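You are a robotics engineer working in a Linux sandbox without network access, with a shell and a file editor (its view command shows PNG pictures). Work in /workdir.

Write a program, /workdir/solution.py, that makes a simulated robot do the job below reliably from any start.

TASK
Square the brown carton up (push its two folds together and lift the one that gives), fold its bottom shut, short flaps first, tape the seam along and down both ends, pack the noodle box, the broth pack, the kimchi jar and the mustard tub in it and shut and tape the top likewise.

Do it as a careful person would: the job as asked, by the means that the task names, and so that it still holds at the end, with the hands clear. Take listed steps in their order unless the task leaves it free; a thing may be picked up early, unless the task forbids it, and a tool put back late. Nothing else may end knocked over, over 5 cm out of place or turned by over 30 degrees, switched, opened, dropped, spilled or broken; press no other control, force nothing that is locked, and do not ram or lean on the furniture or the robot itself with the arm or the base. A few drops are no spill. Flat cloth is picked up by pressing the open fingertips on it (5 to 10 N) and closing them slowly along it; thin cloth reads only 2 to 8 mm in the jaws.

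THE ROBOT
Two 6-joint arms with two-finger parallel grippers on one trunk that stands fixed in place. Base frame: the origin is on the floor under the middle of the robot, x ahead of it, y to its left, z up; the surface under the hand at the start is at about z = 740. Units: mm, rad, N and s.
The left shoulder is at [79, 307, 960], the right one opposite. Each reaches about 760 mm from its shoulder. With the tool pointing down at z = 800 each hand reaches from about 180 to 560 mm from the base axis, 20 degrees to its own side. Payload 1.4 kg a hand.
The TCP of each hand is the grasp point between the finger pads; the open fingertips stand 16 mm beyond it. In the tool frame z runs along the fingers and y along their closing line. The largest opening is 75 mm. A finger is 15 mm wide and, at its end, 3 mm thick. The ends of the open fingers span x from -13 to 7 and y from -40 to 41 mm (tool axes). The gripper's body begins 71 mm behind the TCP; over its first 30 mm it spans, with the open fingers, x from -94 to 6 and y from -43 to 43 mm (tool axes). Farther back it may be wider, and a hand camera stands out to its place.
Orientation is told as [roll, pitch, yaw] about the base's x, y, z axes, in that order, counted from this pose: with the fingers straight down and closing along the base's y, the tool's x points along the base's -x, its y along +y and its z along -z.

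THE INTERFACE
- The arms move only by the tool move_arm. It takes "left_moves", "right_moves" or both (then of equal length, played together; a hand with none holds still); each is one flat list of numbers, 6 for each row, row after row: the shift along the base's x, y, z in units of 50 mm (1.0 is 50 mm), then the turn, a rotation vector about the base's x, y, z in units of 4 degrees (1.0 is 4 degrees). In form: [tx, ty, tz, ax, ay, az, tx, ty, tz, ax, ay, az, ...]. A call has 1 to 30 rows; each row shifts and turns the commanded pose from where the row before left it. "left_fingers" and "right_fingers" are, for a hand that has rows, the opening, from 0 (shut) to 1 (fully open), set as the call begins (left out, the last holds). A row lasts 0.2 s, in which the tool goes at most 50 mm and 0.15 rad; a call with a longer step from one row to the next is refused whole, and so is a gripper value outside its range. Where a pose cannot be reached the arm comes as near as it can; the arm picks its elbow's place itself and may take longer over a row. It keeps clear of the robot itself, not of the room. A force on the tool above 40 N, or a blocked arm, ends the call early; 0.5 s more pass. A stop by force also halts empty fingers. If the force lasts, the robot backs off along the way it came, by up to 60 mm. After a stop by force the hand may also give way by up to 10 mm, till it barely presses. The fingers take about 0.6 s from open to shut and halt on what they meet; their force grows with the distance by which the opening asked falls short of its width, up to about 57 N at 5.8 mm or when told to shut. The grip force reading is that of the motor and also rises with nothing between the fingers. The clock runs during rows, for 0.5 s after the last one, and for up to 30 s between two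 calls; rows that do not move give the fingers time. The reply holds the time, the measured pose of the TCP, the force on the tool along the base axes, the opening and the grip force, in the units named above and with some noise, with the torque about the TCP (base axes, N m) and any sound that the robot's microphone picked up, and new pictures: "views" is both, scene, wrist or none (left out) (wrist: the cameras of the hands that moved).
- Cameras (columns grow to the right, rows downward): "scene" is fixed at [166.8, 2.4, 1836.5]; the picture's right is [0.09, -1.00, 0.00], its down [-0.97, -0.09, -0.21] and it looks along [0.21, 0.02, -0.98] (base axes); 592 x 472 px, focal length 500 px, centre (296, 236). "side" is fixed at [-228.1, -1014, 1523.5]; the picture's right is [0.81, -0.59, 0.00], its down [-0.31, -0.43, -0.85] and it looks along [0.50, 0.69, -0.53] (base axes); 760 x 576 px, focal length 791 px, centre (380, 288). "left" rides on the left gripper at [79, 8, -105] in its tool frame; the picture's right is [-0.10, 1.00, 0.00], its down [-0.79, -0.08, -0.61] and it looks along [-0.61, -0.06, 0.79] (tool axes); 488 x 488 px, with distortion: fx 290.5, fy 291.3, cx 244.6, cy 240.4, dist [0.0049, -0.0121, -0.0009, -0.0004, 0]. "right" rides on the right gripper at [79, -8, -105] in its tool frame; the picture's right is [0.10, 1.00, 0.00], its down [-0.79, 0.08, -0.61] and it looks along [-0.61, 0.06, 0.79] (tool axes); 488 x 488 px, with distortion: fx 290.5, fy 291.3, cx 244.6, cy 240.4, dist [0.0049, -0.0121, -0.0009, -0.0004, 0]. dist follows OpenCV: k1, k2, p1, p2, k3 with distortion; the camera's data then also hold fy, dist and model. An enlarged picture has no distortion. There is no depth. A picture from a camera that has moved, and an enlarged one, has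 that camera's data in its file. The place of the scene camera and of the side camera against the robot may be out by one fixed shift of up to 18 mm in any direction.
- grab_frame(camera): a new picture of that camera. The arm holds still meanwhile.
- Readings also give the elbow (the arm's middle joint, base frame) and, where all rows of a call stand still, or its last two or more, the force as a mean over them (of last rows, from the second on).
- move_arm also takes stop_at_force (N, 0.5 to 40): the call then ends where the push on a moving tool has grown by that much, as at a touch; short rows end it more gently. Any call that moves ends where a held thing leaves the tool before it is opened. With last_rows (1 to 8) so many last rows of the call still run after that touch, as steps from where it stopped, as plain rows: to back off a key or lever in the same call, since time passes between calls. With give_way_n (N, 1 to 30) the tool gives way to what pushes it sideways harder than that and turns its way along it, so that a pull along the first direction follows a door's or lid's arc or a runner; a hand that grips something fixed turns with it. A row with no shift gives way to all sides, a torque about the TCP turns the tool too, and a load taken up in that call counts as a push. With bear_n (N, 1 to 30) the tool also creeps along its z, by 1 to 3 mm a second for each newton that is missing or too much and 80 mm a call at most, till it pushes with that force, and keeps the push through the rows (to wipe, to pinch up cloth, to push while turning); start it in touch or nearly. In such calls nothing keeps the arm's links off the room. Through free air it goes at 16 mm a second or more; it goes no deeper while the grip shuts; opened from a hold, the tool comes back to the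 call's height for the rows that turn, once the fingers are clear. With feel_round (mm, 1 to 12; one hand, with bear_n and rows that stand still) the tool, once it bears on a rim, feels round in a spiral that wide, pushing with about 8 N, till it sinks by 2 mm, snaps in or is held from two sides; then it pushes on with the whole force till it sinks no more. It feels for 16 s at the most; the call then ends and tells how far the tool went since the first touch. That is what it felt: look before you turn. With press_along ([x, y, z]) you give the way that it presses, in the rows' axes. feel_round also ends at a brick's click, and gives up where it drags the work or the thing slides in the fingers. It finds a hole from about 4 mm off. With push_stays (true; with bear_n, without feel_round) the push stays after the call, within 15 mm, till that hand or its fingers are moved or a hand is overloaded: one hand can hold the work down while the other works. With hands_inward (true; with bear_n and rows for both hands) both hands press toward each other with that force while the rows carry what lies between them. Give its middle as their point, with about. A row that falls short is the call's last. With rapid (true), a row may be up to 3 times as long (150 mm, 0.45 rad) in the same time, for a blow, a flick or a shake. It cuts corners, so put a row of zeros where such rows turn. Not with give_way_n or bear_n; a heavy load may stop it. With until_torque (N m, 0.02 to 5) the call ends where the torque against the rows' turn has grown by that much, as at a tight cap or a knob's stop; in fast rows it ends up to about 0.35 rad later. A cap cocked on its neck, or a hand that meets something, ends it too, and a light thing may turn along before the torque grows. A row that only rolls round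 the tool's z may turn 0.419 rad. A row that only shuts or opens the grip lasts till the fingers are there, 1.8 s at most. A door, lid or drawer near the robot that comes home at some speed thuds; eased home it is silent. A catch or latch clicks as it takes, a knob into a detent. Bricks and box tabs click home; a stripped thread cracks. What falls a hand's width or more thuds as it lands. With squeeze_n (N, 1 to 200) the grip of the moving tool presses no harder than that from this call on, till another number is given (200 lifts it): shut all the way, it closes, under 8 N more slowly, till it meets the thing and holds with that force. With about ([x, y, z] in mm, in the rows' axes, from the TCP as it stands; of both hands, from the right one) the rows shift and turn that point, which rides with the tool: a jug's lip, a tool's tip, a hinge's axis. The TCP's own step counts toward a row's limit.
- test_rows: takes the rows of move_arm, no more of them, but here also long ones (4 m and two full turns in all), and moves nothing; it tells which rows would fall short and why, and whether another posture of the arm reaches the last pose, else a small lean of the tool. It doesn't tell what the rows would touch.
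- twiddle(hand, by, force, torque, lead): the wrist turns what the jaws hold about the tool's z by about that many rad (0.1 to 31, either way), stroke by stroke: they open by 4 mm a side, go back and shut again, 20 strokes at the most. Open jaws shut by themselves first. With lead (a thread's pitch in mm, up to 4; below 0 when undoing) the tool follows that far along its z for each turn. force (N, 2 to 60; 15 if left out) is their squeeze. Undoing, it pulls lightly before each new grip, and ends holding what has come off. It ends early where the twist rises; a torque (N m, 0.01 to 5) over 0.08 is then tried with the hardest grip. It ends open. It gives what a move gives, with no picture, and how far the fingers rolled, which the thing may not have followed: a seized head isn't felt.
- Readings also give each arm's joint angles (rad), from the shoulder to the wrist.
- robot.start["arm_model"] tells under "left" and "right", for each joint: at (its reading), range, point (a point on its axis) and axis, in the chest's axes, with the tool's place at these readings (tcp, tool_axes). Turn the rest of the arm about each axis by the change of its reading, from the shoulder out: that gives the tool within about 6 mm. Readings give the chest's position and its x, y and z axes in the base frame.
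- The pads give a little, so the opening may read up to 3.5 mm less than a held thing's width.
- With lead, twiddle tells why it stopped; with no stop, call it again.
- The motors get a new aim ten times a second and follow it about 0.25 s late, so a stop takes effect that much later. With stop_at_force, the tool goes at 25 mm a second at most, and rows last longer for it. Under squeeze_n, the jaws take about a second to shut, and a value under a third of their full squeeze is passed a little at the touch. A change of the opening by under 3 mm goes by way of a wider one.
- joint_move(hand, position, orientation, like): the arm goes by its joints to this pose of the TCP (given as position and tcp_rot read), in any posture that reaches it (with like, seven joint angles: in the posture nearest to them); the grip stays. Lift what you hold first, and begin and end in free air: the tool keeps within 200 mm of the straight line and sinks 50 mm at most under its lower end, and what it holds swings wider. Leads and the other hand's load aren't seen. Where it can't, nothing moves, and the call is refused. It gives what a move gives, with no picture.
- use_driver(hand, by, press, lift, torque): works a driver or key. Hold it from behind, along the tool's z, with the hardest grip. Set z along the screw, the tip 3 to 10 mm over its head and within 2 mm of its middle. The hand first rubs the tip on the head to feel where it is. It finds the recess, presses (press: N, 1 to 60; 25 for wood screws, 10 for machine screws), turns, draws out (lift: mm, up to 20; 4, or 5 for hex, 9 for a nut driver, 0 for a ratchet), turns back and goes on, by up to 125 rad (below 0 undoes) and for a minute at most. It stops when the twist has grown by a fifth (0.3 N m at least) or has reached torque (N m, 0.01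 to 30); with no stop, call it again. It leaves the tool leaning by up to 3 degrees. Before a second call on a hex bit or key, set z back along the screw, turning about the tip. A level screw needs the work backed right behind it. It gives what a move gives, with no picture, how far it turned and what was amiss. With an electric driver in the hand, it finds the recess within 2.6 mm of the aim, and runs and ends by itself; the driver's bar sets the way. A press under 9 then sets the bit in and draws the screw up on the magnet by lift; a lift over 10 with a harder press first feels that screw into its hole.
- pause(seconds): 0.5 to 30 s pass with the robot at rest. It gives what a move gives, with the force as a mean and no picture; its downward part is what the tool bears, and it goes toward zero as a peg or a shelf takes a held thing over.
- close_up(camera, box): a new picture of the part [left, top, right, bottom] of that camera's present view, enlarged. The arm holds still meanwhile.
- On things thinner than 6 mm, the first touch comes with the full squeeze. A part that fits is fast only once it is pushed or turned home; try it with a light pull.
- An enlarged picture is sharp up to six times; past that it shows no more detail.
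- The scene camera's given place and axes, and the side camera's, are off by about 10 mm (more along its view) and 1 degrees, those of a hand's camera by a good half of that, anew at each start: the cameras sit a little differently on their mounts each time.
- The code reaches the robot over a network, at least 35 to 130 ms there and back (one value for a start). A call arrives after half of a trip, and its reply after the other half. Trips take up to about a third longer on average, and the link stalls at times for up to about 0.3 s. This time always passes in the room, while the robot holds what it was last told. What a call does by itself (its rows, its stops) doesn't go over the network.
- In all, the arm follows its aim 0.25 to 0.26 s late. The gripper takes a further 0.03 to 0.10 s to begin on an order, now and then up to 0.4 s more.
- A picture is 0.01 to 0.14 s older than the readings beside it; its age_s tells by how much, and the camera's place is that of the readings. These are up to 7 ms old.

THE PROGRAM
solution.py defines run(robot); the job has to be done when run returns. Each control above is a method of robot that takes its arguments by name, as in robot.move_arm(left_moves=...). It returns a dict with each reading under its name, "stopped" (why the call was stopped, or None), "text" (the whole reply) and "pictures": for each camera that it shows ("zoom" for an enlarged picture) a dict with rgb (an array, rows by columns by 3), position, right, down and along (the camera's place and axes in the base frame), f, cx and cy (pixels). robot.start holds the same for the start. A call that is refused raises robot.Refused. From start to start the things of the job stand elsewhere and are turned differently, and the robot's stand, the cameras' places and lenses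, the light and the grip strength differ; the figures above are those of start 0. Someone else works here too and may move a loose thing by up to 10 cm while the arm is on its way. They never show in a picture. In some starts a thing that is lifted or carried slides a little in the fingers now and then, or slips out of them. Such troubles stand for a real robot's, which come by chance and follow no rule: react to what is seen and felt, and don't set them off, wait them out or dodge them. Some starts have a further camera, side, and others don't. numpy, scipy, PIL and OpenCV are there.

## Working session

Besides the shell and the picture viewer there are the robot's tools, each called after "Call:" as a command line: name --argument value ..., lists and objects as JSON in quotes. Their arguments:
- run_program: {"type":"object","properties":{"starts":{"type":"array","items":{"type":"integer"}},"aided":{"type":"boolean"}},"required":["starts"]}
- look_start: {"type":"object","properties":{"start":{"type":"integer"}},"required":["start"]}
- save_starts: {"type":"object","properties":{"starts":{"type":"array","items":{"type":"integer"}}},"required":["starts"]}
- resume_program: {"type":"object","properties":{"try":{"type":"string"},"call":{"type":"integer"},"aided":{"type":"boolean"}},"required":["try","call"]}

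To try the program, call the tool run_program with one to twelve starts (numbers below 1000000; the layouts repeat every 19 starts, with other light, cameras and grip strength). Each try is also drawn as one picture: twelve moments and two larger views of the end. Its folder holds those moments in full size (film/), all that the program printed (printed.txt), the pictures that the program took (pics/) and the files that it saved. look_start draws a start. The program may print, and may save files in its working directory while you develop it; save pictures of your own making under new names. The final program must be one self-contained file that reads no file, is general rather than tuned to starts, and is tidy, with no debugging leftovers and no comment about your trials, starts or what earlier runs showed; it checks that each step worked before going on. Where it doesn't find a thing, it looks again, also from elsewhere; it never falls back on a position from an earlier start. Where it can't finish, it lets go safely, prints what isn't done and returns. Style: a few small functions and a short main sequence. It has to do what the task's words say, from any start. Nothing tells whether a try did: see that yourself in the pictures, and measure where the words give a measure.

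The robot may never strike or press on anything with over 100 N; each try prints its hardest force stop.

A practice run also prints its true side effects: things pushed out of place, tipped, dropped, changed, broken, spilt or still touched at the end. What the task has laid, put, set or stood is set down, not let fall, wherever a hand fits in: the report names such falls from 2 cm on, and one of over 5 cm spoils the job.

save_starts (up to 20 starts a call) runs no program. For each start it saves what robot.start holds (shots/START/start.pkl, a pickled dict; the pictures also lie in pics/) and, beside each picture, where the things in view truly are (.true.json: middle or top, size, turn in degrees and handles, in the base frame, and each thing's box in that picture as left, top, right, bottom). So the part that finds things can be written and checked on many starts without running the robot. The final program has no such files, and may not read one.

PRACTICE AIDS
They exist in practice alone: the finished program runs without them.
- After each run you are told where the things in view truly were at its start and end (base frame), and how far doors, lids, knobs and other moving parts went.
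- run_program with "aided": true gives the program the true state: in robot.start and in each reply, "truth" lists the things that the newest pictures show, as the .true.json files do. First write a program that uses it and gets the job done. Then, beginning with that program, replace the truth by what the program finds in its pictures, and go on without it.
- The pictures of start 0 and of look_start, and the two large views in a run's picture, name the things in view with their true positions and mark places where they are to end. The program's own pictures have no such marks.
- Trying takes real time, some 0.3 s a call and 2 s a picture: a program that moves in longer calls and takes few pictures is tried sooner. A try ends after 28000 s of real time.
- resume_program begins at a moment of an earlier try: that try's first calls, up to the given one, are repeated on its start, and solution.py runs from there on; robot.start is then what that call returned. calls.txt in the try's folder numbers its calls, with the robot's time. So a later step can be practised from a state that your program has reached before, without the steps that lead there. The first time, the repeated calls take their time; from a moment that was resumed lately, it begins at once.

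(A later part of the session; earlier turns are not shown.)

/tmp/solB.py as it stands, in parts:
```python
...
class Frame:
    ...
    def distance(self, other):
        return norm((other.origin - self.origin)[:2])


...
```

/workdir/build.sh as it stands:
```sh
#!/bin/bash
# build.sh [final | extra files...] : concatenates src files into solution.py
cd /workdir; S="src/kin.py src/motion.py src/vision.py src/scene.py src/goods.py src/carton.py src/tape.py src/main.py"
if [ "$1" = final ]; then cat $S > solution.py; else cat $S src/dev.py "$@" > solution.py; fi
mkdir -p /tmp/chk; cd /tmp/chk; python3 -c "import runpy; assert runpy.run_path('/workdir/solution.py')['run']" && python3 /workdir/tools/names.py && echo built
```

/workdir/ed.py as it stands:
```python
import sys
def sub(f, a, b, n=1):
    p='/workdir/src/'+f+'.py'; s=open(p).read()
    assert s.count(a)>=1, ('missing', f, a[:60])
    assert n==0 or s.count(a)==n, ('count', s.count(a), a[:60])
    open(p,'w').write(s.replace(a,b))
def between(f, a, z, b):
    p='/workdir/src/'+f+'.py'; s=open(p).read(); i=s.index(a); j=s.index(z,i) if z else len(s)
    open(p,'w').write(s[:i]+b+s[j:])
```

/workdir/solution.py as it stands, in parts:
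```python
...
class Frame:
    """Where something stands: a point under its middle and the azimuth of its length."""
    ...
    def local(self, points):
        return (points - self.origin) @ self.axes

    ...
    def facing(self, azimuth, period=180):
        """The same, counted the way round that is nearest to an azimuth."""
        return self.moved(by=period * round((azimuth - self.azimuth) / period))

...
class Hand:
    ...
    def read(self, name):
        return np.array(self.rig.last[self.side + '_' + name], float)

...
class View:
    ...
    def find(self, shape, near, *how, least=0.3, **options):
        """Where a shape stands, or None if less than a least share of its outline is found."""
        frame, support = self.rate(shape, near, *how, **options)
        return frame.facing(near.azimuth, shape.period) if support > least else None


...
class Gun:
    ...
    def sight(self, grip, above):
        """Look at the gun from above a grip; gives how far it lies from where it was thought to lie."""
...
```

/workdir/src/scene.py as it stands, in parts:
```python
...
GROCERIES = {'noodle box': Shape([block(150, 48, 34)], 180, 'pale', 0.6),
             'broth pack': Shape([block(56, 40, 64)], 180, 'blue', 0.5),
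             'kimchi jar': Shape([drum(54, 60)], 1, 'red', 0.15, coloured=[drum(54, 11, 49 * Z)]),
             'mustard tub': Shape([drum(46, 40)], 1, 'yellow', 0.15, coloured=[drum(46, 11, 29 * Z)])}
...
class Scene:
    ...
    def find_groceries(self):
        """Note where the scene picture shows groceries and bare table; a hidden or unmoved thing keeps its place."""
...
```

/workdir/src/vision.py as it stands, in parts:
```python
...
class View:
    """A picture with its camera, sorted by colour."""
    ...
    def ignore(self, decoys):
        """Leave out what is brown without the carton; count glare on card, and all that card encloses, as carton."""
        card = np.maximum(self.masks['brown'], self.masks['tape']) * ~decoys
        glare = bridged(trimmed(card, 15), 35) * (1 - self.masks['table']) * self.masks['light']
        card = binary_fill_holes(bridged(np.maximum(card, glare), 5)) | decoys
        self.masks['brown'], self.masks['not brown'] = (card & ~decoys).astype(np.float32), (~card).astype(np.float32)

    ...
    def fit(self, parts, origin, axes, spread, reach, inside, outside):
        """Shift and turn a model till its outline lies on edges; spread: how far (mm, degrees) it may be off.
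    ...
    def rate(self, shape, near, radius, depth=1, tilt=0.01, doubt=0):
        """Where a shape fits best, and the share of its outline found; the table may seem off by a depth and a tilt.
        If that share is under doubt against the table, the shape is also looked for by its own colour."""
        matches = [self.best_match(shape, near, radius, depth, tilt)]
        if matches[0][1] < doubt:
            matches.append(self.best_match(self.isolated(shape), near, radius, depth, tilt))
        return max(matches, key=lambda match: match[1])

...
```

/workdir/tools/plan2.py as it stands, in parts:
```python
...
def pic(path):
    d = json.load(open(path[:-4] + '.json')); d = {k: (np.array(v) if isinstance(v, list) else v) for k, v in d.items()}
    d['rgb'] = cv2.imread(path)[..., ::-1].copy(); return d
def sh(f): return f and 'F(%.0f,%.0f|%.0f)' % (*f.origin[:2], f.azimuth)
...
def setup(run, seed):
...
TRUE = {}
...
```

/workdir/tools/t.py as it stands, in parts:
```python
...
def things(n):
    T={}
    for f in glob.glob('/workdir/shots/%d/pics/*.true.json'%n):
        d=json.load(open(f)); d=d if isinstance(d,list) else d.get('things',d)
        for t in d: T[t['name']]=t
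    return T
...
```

View /workdir/view/a.png

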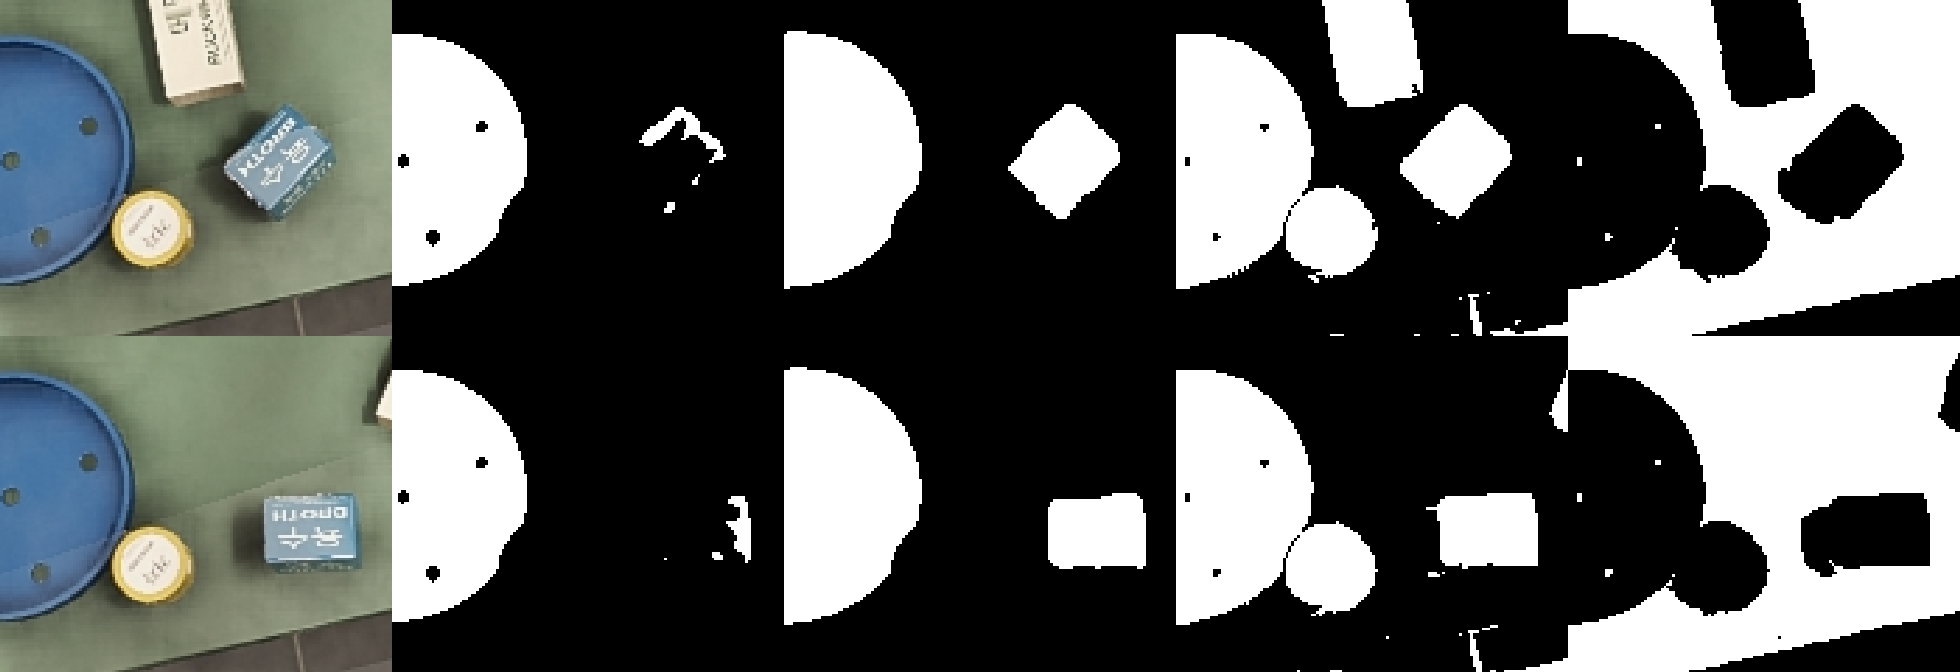

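```bash
cd /workdir; grep -n "def find_groceries" -A48 src/scene.py; cat /tmp/t8.py; echo ------; cat /tmp/t9.py; echo -----; cat /tmp/t7.py; echo ----; cat tools/plan2.py
```

```text
171:    def find_groceries(self):
172-        """Note where the scene picture shows groceries and bare table; a hidden or unmoved thing keeps its place."""
173-        self.bare |= self.view.sample('table', self.view.project(MAP)) > 0.5
174-        for name, last in self.things.items():
175-            near, radius, least = (last, 150, 0.3) if last else (Frame(430, 130), 330, 0.45)
176-            found = self.view.find(GROCERIES[name], near, radius, least=least)
177-            if not found or name == 'noodle box' and self.leaflet.local(found.origin)[0] > 60:
178-                continue
179-            if name in self.fallen:
180-                self.fallen[name] = found
181-                continue
182-            if not last or min(last.distance(found), self.sightings.get(name, last).distance(found)) >= 18:
183-                self.things[name] = Frame(*found.origin[:2], found.azimuth)
184-            self.sightings[name] = found
185-            self.mark_bare(GROCERIES[name], found)
186-        self.room = 5 * distance_transform_edt(self.bare)
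187-
188-    def mark_bare(self, shape, place):
189-        self.bare |= np.all(abs(place.local(MAP))[..., :2] < shape.size[:2] / 2 + 6, -1)
190-
191-    def room_at(self, points):
192-        """How far these points are from the table's edge and from things that are no part of the job."""
193-        cells = np.round((points - MAP[0, 0])[:, :2] / 5).astype(int)
194-        return self.room[tuple(np.clip(cells, 0, np.array(self.bare.shape) - 1).T)].min()
195-
196-    def find_flat(self, depth=1):
197-        """The flat carton's place in a new scene picture; a hand's camera tells where to look if it does not show."""
198-        for hand in self.rig.hands:
199-            self.look()
200-            flat = self.view.find(FLAT, self.carton, 300, depth)
201-            if flat:
202-                return flat
203-            self.look_from(hand)
204-            self.carton = self.view.find(FLAT, self.carton, 400) or self.carton
205-        raise Failed('the flat carton is not in sight')
206-
207-    def place_camera(self):
208-        """Correct the scene camera's height by the flat carton's size, and its place by the fingertips."""
209-        flat = self.find_flat(depth=40)
210-        self.shift = self.shift + (TABLE - flat.origin[2]) * Z
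211-
212-        def profile(hand, height):
213-            P = vec(max(flat.origin[0], 380), flat.origin[1] + 25 + 75 * hand.sign, height)
214-            out = hand.outward(P)
215-            return hand.pose(P, aim(slant(out, 68), hand.sign * np.cross(Z, out)))
216-
217-        self.rig.gather(profile, [940], 0, 0)
218-        self.rig.both(profile, [860])
219-        view = View(self.rig.picture('scene'), self.shift)
import sys
sys.argv=['x']; __name__='no'
exec(open('/workdir/tools/plan2.py').read())
sc=setup('090_start141',0)
P='/workdir/runs/090_start141/pics/'
for n in ('188','290','306','316','331'):
    sc.view=View(pic(P+n+'_scene.png'),sc.shift); sc.view.ignore(sc.decoys); sc.find_groceries(); print(n,{k[:3]:sh(f) for k,f in sc.things.items()})
sc.things.update({'broth pack':Frame(253,222,80),'kimchi jar':Frame(464,370),'mustard tub':Frame(257,324)})
sc.fallen['noodle box']=Frame(400,0); sc.things['noodle box']=None
sc.view=View(pic(P+'349_scene.png'),sc.shift); sc.view.ignore(sc.decoys); sc.find_groceries()
print({k[:3]:sh(f) for k,f in sc.things.items()}, sh(sc.fallen['noodle box']))
Hand.go=lambda *a,**k:True
sc.close_view=lambda hand: View(pic(P+'351_left.png'))
for at in (Frame(400,0), sc.fallen['noodle box']):
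    s,f=sc.search(sc.rig.left,[GROCERIES['noodle box']],[at]); print('search',sh(at),s is not None,sh(f))
sc.carton=Frame(392,-81,93); sc.shape=standing(190)[1]
sc.things['noodle box']=Frame(369,106,146); sc.fallen.clear()
name='noodle box'; print(packing_grasp(sc,name,sc.things[name]) is not None)
if not packing_grasp(sc,name,sc.things[name]): bring_near(sc,name)
print(OUT, packing_grasp(sc,name,sc.things[name]) is not None)
------
import sys
sys.argv=['x']; __name__='no'
exec(open('/workdir/tools/plan2.py').read())
sc=setup('090_start141',0)
P='/workdir/runs/090_start141/pics/'; tiles=[]; B=GROCERIES['broth pack']
for n in [os.path.basename(p)[:3] for p in sorted(glob.glob(P+'*scene.png'))][3:]:
    d=pic(P+n+'_scene.png'); v=View(d,sc.shift)
    f,s=v.rate(B,Frame(253,222),150); f2,s2=v.rate(B,Frame(253,222),60)
    print(n,sh(f),round(s,2),'|',sh(f2),round(s2,2),[(sh(g),round(k,2)) for g,k in v.guesses(B,vec(253,222,740),150)])
    if n in ('316','349'):
        c=v.project(vec(280,270,780)).astype(int); sl=np.s_[c[1]-60:c[1]+60,c[0]-80:c[0]+60]
        row=[d['rgb'][sl][...,::-1]]+[np.dstack([v.masks[m][sl]*255]*3).astype(np.uint8) for m in ('blue','bluish','thing','table')]
        tiles.append(cv2.resize(np.hstack(row),None,fx=2.8,fy=2.8,interpolation=0))
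cv2.imwrite('view/a.png',np.vstack(tiles))
-----
import sys
part=int(sys.argv[1]); sys.argv=['x']; __name__='no'
exec(open('/workdir/tools/plan2.py').read())
for run in sorted(glob.glob('/workdir/runs/08[89]_start*')+glob.glob('/workdir/runs/090_start*'))[part::2]:
    run=os.path.basename(run); sc=setup(run,0); T=TRUE[int(run.split('start')[1])%19]; out=[]
    v=View(pic(sorted(glob.glob('/workdir/runs/%s/pics/*scene.png'%run))[3]),sc.shift)
    for n in GROCERIES:
        f,s=v.rate(GROCERIES[n],Frame(430,130),330); d=f.distance(Frame(*T[n])) if f else -1
        out.append('%s %.2f%s'%(n[:3],s,' OFF%.0f'%d if not 0<=d<15 else ''))
    print(run,out,'noodle local %.0f'%sc.leaflet.local(Frame(*T['noodle box']).origin)[0],flush=True)
----
# offline planning test on unaided runs: plan2.py RUN START SEEDS ; groceries are teleported with noise
import sys, json, glob, os, re, time
import numpy as np, cv2
_src = open(os.environ.get('SOL', '/workdir/solution.py')).read(); exec(compile(_src, 'sol', 'exec'))
def pic(path):
    d = json.load(open(path[:-4] + '.json')); d = {k: (np.array(v) if isinstance(v, list) else v) for k, v in d.items()}
    d['rgb'] = cv2.imread(path)[..., ::-1].copy(); return d
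def sh(f): return f and 'F(%.0f,%.0f|%.0f)' % (*f.origin[:2], f.azimuth)
class Robot:
    Refused = KeyError
    def __init__(s):
        s.start = {'t': 0}
        for side, sg in (('left', 1), ('right', -1)):
            p, R = chain(side, vec(sg * 1.1, -0.25, 1.65, 1.35, 0, 0))[1]
            s.start[side + '_position'] = p; s.start[side + '_tcp_rot'] = Rotation.from_matrix(R @ DOWN.T).as_euler('xyz')
OUT = []
def jog(scene, name):
    if scene.jogs and rng.random() < 0.35:
        for _ in range(30):
            at = scene.things[name]; a = rng.uniform(0, 360); r = rng.uniform(40, 100)
            new = Frame(*at.origin[:2] + r * vec(cos(a), sin(a)), at.azimuth + rng.uniform(-15, 15))
            if room_for(scene, name, obstacles(scene, name), new) > 2:
                scene.things[name] = new; scene.jogs -= 1; OUT.append('JOG %s %d,%d' % (name[:3], *new.origin[:2])); raise Failed('jog')
def move_aside(scene, name, drawback):
    jog(scene, name)
    t = time.time(); plan = plan_move(scene, name, drawback) or (OUT.append("TIGHT") or plan_move(scene, name, drawback, least=2)); check(plan, 'no room for ' + name); place, grasp, _ = plan
    OUT.append('%s>%d,%d,%d(%.0f%s)' % (name[:3], *place.origin[:2], place.azimuth, grasp[0], ' %.0fs' % (time.time() - t) if time.time() - t > 3 else ''))
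    scene.things[name] = Frame(*place.origin[:2] + rng.normal(0, 4, 2), place.azimuth + rng.normal(0, 2))
    scene.mark_bare(GROCERIES[name], scene.things[name]); scene.room = 5 * distance_transform_edt(scene.bare); return place
def drag(scene, goal): scene.carton = goal; OUT.append('drag')
def persist(scene, step, *a):
    for k in range(3):
        try: return step(scene, *a)
        except Failed as e:
            if str(e) != 'jog': OUT.append('[%s]' % e)
            if str(e) != 'jog' and k: raise

Scene.find_carton = lambda s, *a: s.carton
def truth(layout):
    T = json.load(open(glob.glob('/workdir/shots/%d/pics/*scene.true.json' % layout)[0]))
    return T
def setup(run, seed):
    global rng
    rng = np.random.default_rng(seed); start = int(run.split('start')[1]); T = TRUE[start % 19]
    p = pic(sorted(glob.glob('/workdir/runs/%s/pics/*scene.png' % run))[3])
    sc = Scene(Rig(Robot())); v = View(p); f = v.find(FLAT, sc.carton, 300, 40); sc.shift = (TABLE - f.origin[2]) * Z
    v = View(p, sc.shift); fs = [(v.find(GROCERIES[n], Frame(*T[n]), 60), T[n]) for n in GROCERIES]
    sc.shift = sc.shift + np.r_[np.median([t[:2] - f.origin[:2] for f, t in fs if f], 0), 0] + np.r_[rng.normal(0, 5, 2), 0] * (seed > 0)
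    sc.view = View(p, sc.shift); f = sc.view.find(FLAT, sc.carton, 300); sc.carton = Frame(*f.origin[:2], f.azimuth)
    sc.find_limits(); sc.find_decoys(); sc.mark_bare(FLAT, sc.carton); sc.find_groceries()
    sc.gun = Gun.__new__(Gun); sc.gun.home = Frame(*T['gun'][:2] + rng.normal(0, 6, 2) * (seed > 0), T['gun'][2]); choose_station(sc)
    for n in sc.things:
        if sc.things[n] is None:
            sc.things[n] = Frame(*T[n]); sc.mark_bare(GROCERIES[n], sc.things[n])
    sc.room = 5 * distance_transform_edt(sc.bare)
    sc.jogs = int(seed >= 100)
    return sc
def play(sc):
    OUT.clear()
    try:
        persist(sc, lay_ready); OUT.append('|')
        sc.carton = sc.station.moved(*rng.normal(0, 8, 2)); sc.shape = standing(190)[1]
        for name in PACKING:
            def fetch_(sc):
                for _ in range(4):
                    if not packing_grasp(sc, name, sc.things[name]): bring_near(sc, name)
            persist(sc, fetch_)
            check(packing_grasp(sc, name, sc.things[name]), 'cannot grip ' + name); sc.things.pop(name); OUT.append(';')
    except Failed as e: OUT.append('FAILED ' + str(e))
    return ' '.join(OUT)
TRUE = {}
for k in range(19):
    things = {}
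    for f in glob.glob('/workdir/shots/%d/pics/*.true.json' % k):
        things.update({t['name']: t for t in json.load(open(f))['things']})
    TRUE[k] = {n: (*things[n]['centre'][:2], things[n]['yaw']) for n in GROCERIES}
for run in sorted(glob.glob('/workdir/runs/07*_*') + glob.glob('/workdir/runs/08[0-7]_*')):
    L = open(run + '/log.txt').read() if os.path.exists(run + '/log.txt') else ''
    m = re.search(r"wrist red tape F\((.*?),(.*?),.*?\|(.*?)\)", L)
    if 'survey  ->' in L and 'resumed' not in L and m: TRUE[int(run.split('start')[1]) % 19]['gun'] = vec(*map(float, m.groups()))
if __name__ == '__main__' and sys.argv[1] == 'all':
    for seed in range(int(sys.argv[2]), 1000, 2):
        for st in range(114, 133):
            run = os.path.basename(glob.glob('/workdir/runs/08[89]_start%d' % st)[0]); t = time.time()
            sc = setup(run, seed * 19 + st); print(st % 19, run, seed * 19 + st, play(sc), '%.0fs' % (time.time() - t), flush=True)
elif __name__ == '__main__':
    for seed in map(int, sys.argv[2:]):
        sc = setup(sys.argv[1], seed)
        print(seed, sh(sc.carton), sh(sc.station), sh(sc.gun.home), play(sc), flush=True)
```

```bash
cd /workdir; diff -r old/src_090 src; grep -n "def find(" -A45 src/vision.py
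```

```text
diff -r old/src_090/goods.py src/goods.py
128c128
<         likeliest = scene.fallen.get(name, places[0])
---
>         likeliest = scene.fallen.get(name) or scene.sightings.get(name, places[0])
198c198,200
<     check(plan, 'there is no room to move the %s' % name)
---
>     if not plan:
>         scene.things[name] = None
>         raise Failed('there is no room to move the %s from where it seems to be' % name)
diff -r old/src_090/scene.py src/scene.py
116c116
<             fits = [fit for fit in fits if fit[1] > 0.35]
---
>             fits = [fit for fit in fits if fit[1] > 0.35 and not self.is_leaflet(fit[2], fit[0])]
121a122,125
>     def is_leaflet(self, shape, place):
>         """Whether a pale shape at a place is rather part of a leaflet: behind its foot, where no table was seen."""
>         return shape.colour == 'pale' and self.leaflet.local(place.origin)[0] > 0 and not self.room_at([place.origin])
> 
171,176c175,185
<             found = self.view.find(GROCERIES[name], last or Frame(430, 130), 150 if last else 330)
<             if found and name not in self.fallen and (name != 'noodle box' or self.leaflet.local(found.origin)[0] < 60):
<                 if not last or min(last.distance(found), self.sightings.get(name, last).distance(found)) >= 18:
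<                     self.things[name] = Frame(*found.origin[:2], found.azimuth)
<                 self.sightings[name] = found
<                 self.mark_bare(GROCERIES[name], found)
---
>             near, radius, least = (last, 150, 0.3) if last else (Frame(430, 130), 330, 0.45)
>             found = self.view.find(GROCERIES[name], near, radius, least=least)
>             if not found or name == 'noodle box' and self.leaflet.local(found.origin)[0] > 60:
>                 continue
>             if name in self.fallen:
>                 self.fallen[name] = found
>                 continue
>             if not last or min(last.distance(found), self.sightings.get(name, last).distance(found)) >= 18:
>                 self.things[name] = Frame(*found.origin[:2], found.azimuth)
>             self.sightings[name] = found
>             self.mark_bare(GROCERIES[name], found)
diff -r old/src_090/vision.py src/vision.py
200,201c200,201
<     def find(self, shape, near, *how, **options):
<         """Where a shape stands, or None."""
---
>     def find(self, shape, near, *how, least=0.3, **options):
>         """Where a shape stands, or None if less than a least share of its outline is found."""
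203c203
<         return frame.facing(near.azimuth, shape.period) if support > 0.3 else None
---
>         return frame.facing(near.azimuth, shape.period) if support > least else None
200:    def find(self, shape, near, *how, least=0.3, **options):
201-        """Where a shape stands, or None if less than a least share of its outline is found."""
202-        frame, support = self.rate(shape, near, *how, **options)
203-        return frame.facing(near.azimuth, shape.period) if support > least else None
```

```bash
cd /workdir; cat > /tmp/e.py <<'EOF'
exec(open('/workdir/ed.py').read())
sub('scene','''            near, radius, least = (last, 150, 0.3) if last else (Frame(430, 130), 330, 0.45)
            found = self.view.find(GROCERIES[name], near, radius, least=least)
            if not found or name == 'noodle box' and self.leaflet.local(found.origin)[0] > 60:
                continue
''','''            found = self.sight(name, last)
            if not found:
                continue
''')
sub('scene','''    def mark_bare(self, shape, place):
''','''    def sight(self, name, last):
        """Where the scene picture shows a grocery: close by its last place if it has one, else farther off."""
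        for near, radius, least in [(last, 60, 0.65), (last, 150, 0.42)] if last else [(Frame(430, 130), 330, 0.45)]:
            found = self.view.find(GROCERIES[name], near, radius, least=least)
            if found and (name != 'noodle box' or self.leaflet.local(found.origin)[0] < 60):
                return found
        return None

    def mark_bare(self, shape, place):
''')
EOF
python3 /tmp/e.py; ./build.sh final; awk 'length>120' solution.py; wc solution.py; time python3 /tmp/t8.py; sed -n 95,170p src/scene.py; sed -n 100,215p src/goods.py
```

```text
built
 1895 11787 92396 solution.py
188 {'noo': 'F(410,277|-0)', 'bro': 'F(496,373|-44)', 'kim': 'F(464,370|-0)', 'mus': 'F(255,321|-0)'}
290 {'noo': 'F(410,277|-0)', 'bro': 'F(496,373|-44)', 'kim': 'F(464,370|-0)', 'mus': 'F(255,321|-0)'}
306 {'noo': 'F(410,277|-0)', 'bro': 'F(496,373|-44)', 'kim': 'F(464,370|-0)', 'mus': 'F(255,321|-0)'}
316 {'noo': 'F(410,277|-0)', 'bro': 'F(496,373|-44)', 'kim': 'F(464,370|-0)', 'mus': 'F(255,321|-0)'}
331 {'noo': 'F(330,150|-15)', 'bro': 'F(496,373|-44)', 'kim': 'F(464,370|-0)', 'mus': 'F(255,321|-0)'}
{'noo': None, 'bro': 'F(253,222|80)', 'kim': 'F(464,370|0)', 'mus': 'F(257,324|0)'} F(369,108|-34)
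search F(400,0|0) False None
search F(369,108|-34) True F(421,74|-37)
False
['bro>332,240,80(0)', 'noo>356,132,161(3)'] True
        fingers = [finger(side, hand.width) - 8 * Z for side in (-1, 1)]
        spread = vec(12, 12, 12, 0.01, 0.01, 0.01)
        seen, _, support = view.fit(fingers, p - hand.axes @ hand.mount, hand.axes, spread, 14, 'dark', 'light')
        if support > 0.48 and norm(p - seen) < 28:
            hand.mounts.append((p - seen) @ hand.axes)
            hand.mount = np.median(hand.mounts, 0)
        view.origin = view.origin + hand.axes @ hand.mount
        return view

    def search(self, hand, shapes, places):
        """Look for a thing with a hand's camera from above these places; gives the shape that fits and its place.
        The last scene picture helps to choose among the shapes."""
        def merit(found, support, shape):
            return support + 0.02 * (shape is shapes[0]) + 0.5 * self.view.rate(shape, found, 45)[1]

        for place in places:
            out = hand.outward(place.origin)
            P = SHOULDER[hand.side] + out * min((place.origin - SHOULDER[hand.side]) @ out - 40, 380)
            hand.go(*hand.route(P, aim(place.origin - P, -out), P[2]), jaws=OPENING)
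            view = self.close_view(hand)
            fits = [(*view.rate(shape, place, 200, 25, 3, doubt=0.5), shape) for shape in shapes]
            fits = [fit for fit in fits if fit[1] > 0.35 and not self.is_leaflet(fit[2], fit[0])]
            if fits:
                found, _, shape = max(fits, key=lambda fit: merit(*fit))
                return shape, Frame(*found.origin[:2], found.azimuth).facing(place.azimuth, shape.period)
        return None, None

    def is_leaflet(self, shape, place):
        """Whether a pale shape at a place is rather part of a leaflet: behind its foot, where no table was seen."""
        return shape.colour == 'pale' and self.leaflet.local(place.origin)[0] > 0 and not self.room_at([place.origin])

    def match_carton(self, state):
        """How badly the scene picture fits the carton in a state; and the shape and place that fit best."""
        def fitted(shape, guess):
            found, _ = self.view.match(shape, guess, 1, 0.01)
            return self.view.misfit(shape, found), shape, Frame(*found.origin[:2], found.azimuth)

        fits, azimuth = [fitted(state[0], self.carton)], self.carton.azimuth
        if fits[0][0] > 3:
            guesses = [guess.facing(azimuth) for guess, _ in self.view.guesses(state[0], self.carton.origin, 200)]
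            guesses += [guess.moved(by=azimuth - guess.azimuth) for guess in guesses[:1]]
            fits += [fitted(state[0], guess) for guess in guesses if abs(guess.azimuth - azimuth) < 65]
        place = min(fits, key=lambda fit: fit[0])[2]
        return min((fitted(shape, place) for shape in state), key=lambda fit: fit[0])

    def find_carton(self, likely=None, *others):
        """Look for the carton in its last state, or in a likely one unless another fits clearly better."""
        states = [likely or self.state, *others]
        for hand in (None, None, *self.rig.hands):
            self.look_from(hand) if hand else self.look()
            fits = [self.match_carton(state) for state in states]
            best = int(np.argmin([fit[0] + 0.5 * (k > 0) for k, fit in enumerate(fits)]))
            if fits[best][0] < 8.5:
                self.state, (_, self.shape, self.carton) = states[best], fits[best]
                if not hand:
                    self.find_groceries()
                return self.carton
        raise Failed('the carton is not in any shape that it should have')

    def is_shut(self):
        """Whether the last picture shows the carton's top as one even face, without a dark gap."""
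        top = self.carton.moved(z=self.shape.size[2]).world(grid(90, 50, 10))
        light = self.view.sample('lightness', self.view.project(top[None]))
        return np.ptp(np.percentile(light, (3, 97))) < 0.8

    def find_inside(self, shape, place):
        """Where near a place a thing stands in the carton, by the far edges of its top; or None."""
        def fitted(by):
            points, normals = self.view.outline([place.moved(by=by).world(shape.parts[0])])
            top = points[:, 2] > place.origin[2] + shape.size[2] - 1
            return self.view.slide(points[top], normals[top], grid(36, 24, 1.5) @ self.carton.axes.T, colour, 1.2)

        colour = 'bluish' if shape.colour == 'blue' else shape.colour
        offset, share = max(map(fitted, (0, -3, 3, -6, 6)), key=lambda fit: fit[1])
        return place.origin + offset if share > 0.3 else None


    hand, start, zones = scene.rig.left, scene.things[name], obstacles(scene, name, *without)
    pairs = pairs or [(grasp, grasp) for grasp in grasps(name, range(0, 51, 10), (0, -10, 10, -18, 18))]
    picks, best = picks_among(zones) or picks_among(obstacles(scene, name, *without, graze=10)), (np.inf, None)
    spots = [spot for spot in product(range(200, 640, 12), range(-60, 420, 12)) if scene.room_at([(*spot, 0)]) > 20]
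    spots.sort(key=lambda spot: start.distance(Frame(*spot)))
    for spot, by in product(spots if picks else [], sorted(range(-90, 91, 15), key=abs)):
        place = Frame(*spot, start.azimuth + by)
        stretch = max(norm(place.origin[:2] - SHOULDER['left'][:2]) - 440, 0)
        way = start.distance(place) / 60 + abs(by) / 60 + stretch / 20
        if way + picks[0][0] >= best[0]:
            continue
        room = room_for(scene, name, zones, place)
        way += drawback(place) + max(24 - room, 0) / 2 if room > least else np.inf
        for cost, first, last in picks:
            if way + cost < best[0]:
                cost += way + effort(scene, hand, zones, place, last) - last[0]
                best = min(best, (cost, (place, first, last)), key=lambda plan: plan[0])
    return best[1]


def locate(scene, name):
    """Where a thing stands. The left hand looks for one that is hidden or has fallen, and stands it up if it lies."""
    usual, places = GROCERIES[name], [Frame(x, scene.carton.origin[1] + y) for y in (260, 430) for x in (380, 560, 260)]
    for _ in range(TRIES):
        if scene.things[name]:
            return scene.things[name]
        looks = [toppled(usual)] if name in scene.fallen and usual.size[0] < OPENING else []
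        likeliest = scene.fallen.get(name) or scene.sightings.get(name, places[0])
        shape, scene.things[name] = scene.search(scene.rig.left, [usual, *looks], [likeliest, *places])
        check(shape, 'the %s is not in sight' % name)
        if shape is usual:
            scene.fallen.pop(name, None)
            scene.rig.park()
        else:
            scene.fallen[name] = scene.things[name]
            move_aside(scene, name, lambda place: 0, shape, tipping_grasps(name, shape))
            scene.fallen[name], scene.things[name] = scene.things[name], None
    raise Failed('the %s would not stand up' % name)


def pick_up(scene, hand, name, grasp, height, look=None):
    """Close in on a thing by the hand's camera, till two looks agree, and grip it."""
    shape, place = look or GROCERIES[name], scene.things[name]

    def behind(distance):
        R = place.axes @ grasp[2]
        P = place.world(grasp[1]) - distance * R[:, 2]
        return P, hand.leaned(P, R)

    hand.go(*hand.route(*behind(70), height), jaws=OPENING)
    for radius, share, distances in ((130, 1, (70, 32)), (45, 1, [32]), (45, 0.7, [32]), (45, 0.5, [32])):
        seen = scene.close_view(hand).find(shape, place, radius, 20, 3, doubt=0.5 if shape.colour == 'pale' else 0.75)
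        scene.things[name] = seen and Frame(*seen.origin[:2], seen.azimuth)
        check(seen and seen.distance(place) < 45 and abs(seen.azimuth - place.azimuth) < 20,
              'the %s is not where it was' % name)
        hand.table = np.clip(seen.origin[2], TABLE - 1, TABLE + 10)
        agreed = seen.distance(place) < 6 and len(distances) == 1
        place = place.toward(Frame(*seen.origin[:2], seen.azimuth, hand.table), share)
        hand.go(*[hand.pose(*behind(distance)) for distance in distances], speed=90)
        if agreed:
            break
    untouched = hand.go(hand.pose(*behind(0)), stop_at_force=12)
    check(untouched or hand.where()[2] < behind(8)[0][2], 'the fingers landed on the %s' % name)
    take_hold(hand, name, behind(0))


def take_hold(hand, name, source):
    hand.holds, hand.source = name, source
    hand.grip(0, rows=7, squeeze_n=SQUEEZE)
    check(abs(hand.width - GROCERIES[name].size).min() < 7, 'the fingers missed the %s' % name)


def let_go(hand, drop, highest=np.inf, dodge=ZERO):
    """Lower what a hand holds till it stands, which it should within a drop, and open the jaws a little.
    Where it is held up above a height, it is lifted and shifted by a dodge."""
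    check(hand.width > 25, 'the %s slipped out of the fingers' % hand.holds)
    for dodges_left in (2, 1, 0):
        P = hand.lower(drop, 4)
        if P[2] < highest + 10 * (not dodges_left):
            hand.grip(hand.width + 10, rows=3)
            hand.holds = None
            return
        hand.go(hand.pose(P + 6 * Z, hand.axes), hand.pose(P + 6 * Z + dodge, hand.axes), speed=50)
    raise Failed('the %s would not go down to its place' % hand.holds)


def put_back(hand):
    """Set what a hand holds down where it was picked up."""
    P, R = hand.source
    hand.go(*hand.route(P + 12 * Z, R, max(hand.where()[2], RIM + 80)), speed=120)
    let_go(hand, 40)


def move_aside(scene, name, drawback, look=None, pairs=None):
    """Bring a thing elsewhere with the left hand: just above the table where the way is free, else higher."""
    hand, start, zones = scene.rig.left, locate(scene, name), obstacles(scene, name)
    plan = plan_move(scene, name, drawback, pairs) or plan_move(scene, name, drawback, pairs, least=2)
    if not plan:
        scene.things[name] = None
        raise Failed('there is no room to move the %s from where it seems to be' % name)
    place, first, last = plan
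    pick_up(scene, hand, name, first, CARRY_HEIGHT, look)
    way = [start.toward(place, k / 6) for k in range(7)]
    P, R = place.world(last[1]) + (hand.table - TABLE + 12) * Z, place.axes @ last[2]
    free = (room_for(scene, name, zones, at) > 9 and effort(scene, hand, zones, at, last) < 9 for at in way[1:-1])
    if first is last and all(free):
        aims = [hand.pose(at.world(last[1]) + (hand.table - TABLE + 22) * Z, at.axes @ last[2]) for at in way[1:]]
        hand.go(*hand.rise(P[2] + 10), *aims, hand.pose(P, R), speed=120)
    else:
        hand.go(*hand.route(P, R, P[2] + 70), speed=150)
    let_go(hand, 40)
    scene.things[name] = place
    hand.leave(-45 * R[:, 2], speed=100)
    hand.go(*hand.rise(CARRY_HEIGHT))
    scene.find_carton()
real	0m9.832s
user	0m9.881s
sys	0m0.068s
```

```bash
cd /workdir; nproc; cat > /tmp/t10.py <<'EOF'
import sys
part=int(sys.argv[1]); sys.argv=['x']; __name__='no'
exec(open('/workdir/tools/plan2.py').read())
t0=time.time()
for run in sorted(glob.glob('/workdir/runs/090_start*'))[part::2]:
    run=os.path.basename(run); sc=setup(run,0); T=TRUE[int(run.split('start')[1])%19]
    pics=sorted(glob.glob('/workdir/runs/%s/pics/*scene.png'%run))[3:]
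    same=0; out=[]
    for p in pics[:14]:
        sc.view=View(pic(p),sc.shift); sc.view.ignore(sc.decoys)
        for n,last in sc.things.items():
            old,s=sc.view.rate(GROCERIES[n],last,150); new=sc.sight(n,last)
            o=old if s>0.3 else None
            if (o is None)!=(new is None) or (o and o.distance(new)>10): out.append('%s %s last%s old%s %.2f new%s'%(os.path.basename(p)[:3],n[:3],sh(last),sh(o),s,sh(new)))
            else: same+=1
        sc.find_groceries()
        if time.time()-t0>100: break
    print(run,same,*out,sep='\n   ',flush=True)
    if time.time()-t0>100: break
EOF
(timeout 130 python3 /tmp/t10.py 0 > /tmp/o0 2>&1 &  timeout 130 python3 /tmp/t10.py 1 > /tmp/o1 2>&1; wait); cat /tmp/o0 /tmp/o1
```

```text
2
090_start136
   56
090_start139
   56
090_start141
   45
   071 bro lastF(496,373|-44) oldF(361,368|51) 0.35 newNone
   089 bro lastF(496,373|-44) oldF(361,367|50) 0.38 newNone
   107 bro lastF(496,373|-44) oldF(361,367|50) 0.35 newNone
   115 bro lastF(496,373|-44) oldF(361,368|51) 0.35 newNone
   146 bro lastF(496,373|-44) oldF(361,368|51) 0.35 newNone
   157 bro lastF(496,373|-44) oldF(361,367|50) 0.35 newNone
   165 bro lastF(496,373|-44) oldF(361,368|51) 0.35 newNone
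   179 bro lastF(496,373|-44) oldF(361,368|51) 0.35 newNone
   188 bro lastF(496,373|-44) oldF(361,367|50) 0.38 newNone
   290 bro lastF(496,373|-44) oldF(361,368|51) 0.35 newNone
   298 bro lastF(496,373|-44) oldF(361,368|51) 0.35 newNone
090_start143
   56
090_start152
   56
090_start154
   56
090_start138
   44
   034 bro lastF(316,135|-84) oldF(356,299|168) 0.32 newNone
   063 bro lastF(316,135|-84) oldF(356,300|168) 0.32 newNone
   098 bro lastF(316,135|-84) oldF(356,300|168) 0.32 newNone
   111 bro lastF(316,135|-84) oldF(356,300|168) 0.32 newNone
   120 bro lastF(316,135|-84) oldF(356,300|168) 0.32 newNone
   134 bro lastF(316,135|-84) oldF(356,300|168) 0.32 newNone
   143 bro lastF(316,135|-84) oldF(356,300|168) 0.32 newNone
   152 bro lastF(316,135|-84) oldF(355,300|168) 0.33 newNone
   255 bro lastF(316,135|-84) oldF(356,300|168) 0.32 newNone
   263 bro lastF(316,135|-84) oldF(356,300|168) 0.32 newNone
   271 bro lastF(316,135|-84) oldF(356,300|168) 0.32 newNone
   279 bro lastF(316,135|-84) oldF(356,300|168) 0.32 newNone
090_start140
   56
090_start142
   55
   294 noo lastF(437,121|2) oldF(405,38|4) 1.33 newF(433,40|4)
090_start144
   49
   077 noo lastF(350,58|-85) oldF(286,159|66) 0.33 newNone
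   086 noo lastF(350,58|-85) oldF(286,159|66) 0.32 newNone
   143 noo lastF(350,58|-85) oldF(286,159|66) 0.30 newNone
   157 noo lastF(350,58|-85) oldF(286,159|66) 0.32 newNone
   166 noo lastF(350,58|-85) oldF(286,159|66) 0.30 newNone
   267 noo lastF(350,58|-85) oldF(286,159|66) 0.33 newNone
   275 noo lastF(350,58|-85) oldF(286,159|66) 0.30 newNone
090_start153
   56
090_start155
   55
   102 noo lastF(411,115|-5) oldF(517,110|0) 1.33 newF(469,110|-0)
```

```bash
cd /workdir; grep -n "def rate" -A16 src/vision.py; cp old/src_090/vision.py src/vision.py; cat > /tmp/e.py <<'EOF'
exec(open('/workdir/ed.py').read())
sub('scene','''        """Where the scene picture shows a grocery: close by its last place if it has one, else farther off."""
        for near, radius, least in [(last, 60, 0.65), (last, 150, 0.42)] if last else [(Frame(430, 130), 330, 0.45)]:
            found = self.view.find(GROCERIES[name], near, radius, least=least)
            if found and (name != 'noodle box' or self.leaflet.local(found.origin)[0] < 60):
                return found
        return None
''','''        """Where the scene picture shows a grocery, round its last place if it has one; or None."""
        shape, near = GROCERIES[name], last or Frame(430, 130)
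        fits = [self.view.rate(shape, near, radius) for radius in ((150, 60) if last else [330])]
        found, support = max(fits, key=lambda fit: fit[1])
        if support < 0.43 or name == 'noodle box' and self.leaflet.local(found.origin)[0] > 60:
            return None
        return found.facing(near.azimuth, shape.period)
''')
EOF
python3 /tmp/e.py; grep -n "least=" src/*.py; ./build.sh final; awk 'length>120' solution.py; python3 /tmp/t8.py;  (timeout 130 python3 /tmp/t10.py 0 > /tmp/o0 2>&1 &  timeout 130 python3 /tmp/t10.py 1 > /tmp/o1 2>&1; wait); cat /tmp/o0 /tmp/o1 | grep -v newNone; cat /tmp/o0 /tmp/o1 | grep newNone | awk '{print $5}' | sort | uniq -c
```

```text
192:    def rate(self, shape, near, radius, depth=1, tilt=0.01, doubt=0):
193-        """Where a shape fits best, and the share of its outline found; the table may seem off by a depth and a tilt.
194-        If that share is under doubt against the table, the shape is also looked for by its own colour."""
195-        matches = [self.best_match(shape, near, radius, depth, tilt)]
196-        if matches[0][1] < doubt:
197-            matches.append(self.best_match(self.isolated(shape), near, radius, depth, tilt))
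198-        return max(matches, key=lambda match: match[1])
199-
200-    def find(self, shape, near, *how, least=0.3, **options):
201-        """Where a shape stands, or None if less than a least share of its outline is found."""
202-        frame, support = self.rate(shape, near, *how, **options)
203-        return frame.facing(near.azimuth, shape.period) if support > least else None
src/goods.py:94:def plan_move(scene, name, drawback, pairs=None, least=9, without=()):
src/goods.py:197:    plan = plan_move(scene, name, drawback, pairs) or plan_move(scene, name, drawback, pairs, least=2)
built
188 {'noo': 'F(410,277|-0)', 'bro': 'F(496,373|-44)', 'kim': 'F(464,370|-0)', 'mus': 'F(255,321|-0)'}
290 {'noo': 'F(410,277|-0)', 'bro': 'F(496,373|-44)', 'kim': 'F(464,370|-0)', 'mus': 'F(255,321|-0)'}
306 {'noo': 'F(410,277|-0)', 'bro': 'F(496,373|-44)', 'kim': 'F(464,370|-0)', 'mus': 'F(255,321|-0)'}
316 {'noo': 'F(410,277|-0)', 'bro': 'F(496,373|-44)', 'kim': 'F(464,370|-0)', 'mus': 'F(255,321|-0)'}
331 {'noo': 'F(330,150|-15)', 'bro': 'F(496,373|-44)', 'kim': 'F(464,370|-0)', 'mus': 'F(255,321|-0)'}
{'noo': None, 'bro': 'F(253,222|80)', 'kim': 'F(464,370|0)', 'mus': 'F(257,324|0)'} F(369,108|-34)
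search F(400,0|0) False None
search F(369,108|-34) True F(421,74|-37)
False
['bro>332,240,80(0)', 'noo>356,132,161(3)'] True
090_start136
   56
090_start139
   56
090_start141
   45
090_start143
   56
090_start152
   56
090_start154
   40
090_start138
   44
090_start140
   56
090_start142
   56
090_start144
   49
090_start153
   56
090_start155
   40
      3 0.30
     13 0.32
      3 0.33
      9 0.35
      2 0.38
```

```bash
cd /workdir; python3 -m py_compile solution.py && echo ok; python3 -m pyflakes solution.py 2>&1 | head; cp solution.py old/solution_091.py; cp -r src old/src_091; diff old/solution_090.py solution.py; grep -n "open(\|imwrite\|truth\|DEBUG\|log(" solution.py | head
```

```text
ok
python3.13: No module named pyflakes
738c738
<             fits = [fit for fit in fits if fit[1] > 0.35]
---
>             fits = [fit for fit in fits if fit[1] > 0.35 and not self.is_leaflet(fit[2], fit[0])]
743a744,747
>     def is_leaflet(self, shape, place):
>         """Whether a pale shape at a place is rather part of a leaflet: behind its foot, where no table was seen."""
>         return shape.colour == 'pale' and self.leaflet.local(place.origin)[0] > 0 and not self.room_at([place.origin])
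> 
793,798c797,806
<             found = self.view.find(GROCERIES[name], last or Frame(430, 130), 150 if last else 330)
<             if found and name not in self.fallen and (name != 'noodle box' or self.leaflet.local(found.origin)[0] < 60):
<                 if not last or min(last.distance(found), self.sightings.get(name, last).distance(found)) >= 18:
<                     self.things[name] = Frame(*found.origin[:2], found.azimuth)
<                 self.sightings[name] = found
<                 self.mark_bare(GROCERIES[name], found)
---
>             found = self.sight(name, last)
>             if not found:
>                 continue
>             if name in self.fallen:
>                 self.fallen[name] = found
>                 continue
>             if not last or min(last.distance(found), self.sightings.get(name, last).distance(found)) >= 18:
>                 self.things[name] = Frame(*found.origin[:2], found.azimuth)
>             self.sightings[name] = found
>             self.mark_bare(GROCERIES[name], found)
800a809,817
>     def sight(self, name, last):
>         """Where the scene picture shows a grocery, round its last place if it has one; or None."""
>         shape, near = GROCERIES[name], last or Frame(430, 130)
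>         fits = [self.view.rate(shape, near, radius) for radius in ((150, 60) if last else [330])]
>         found, support = max(fits, key=lambda fit: fit[1])
>         if support < 0.43 or name == 'noodle box' and self.leaflet.local(found.origin)[0] > 60:
>             return None
>         return found.facing(near.azimuth, shape.period)
> 
981c998
<         likeliest = scene.fallen.get(name, places[0])
---
>         likeliest = scene.fallen.get(name) or scene.sightings.get(name, places[0])
1051c1068,1070
<     check(plan, 'there is no room to move the %s' % name)
---
>     if not plan:
>         scene.things[name] = None
>         raise Failed('there is no room to move the %s from where it seems to be' % name)
454:        r, g, b = np.log(cv2.GaussianBlur(rgb.astype(np.float32), (0, 0), 0.7) + 12).transpose(2, 0, 1)
```

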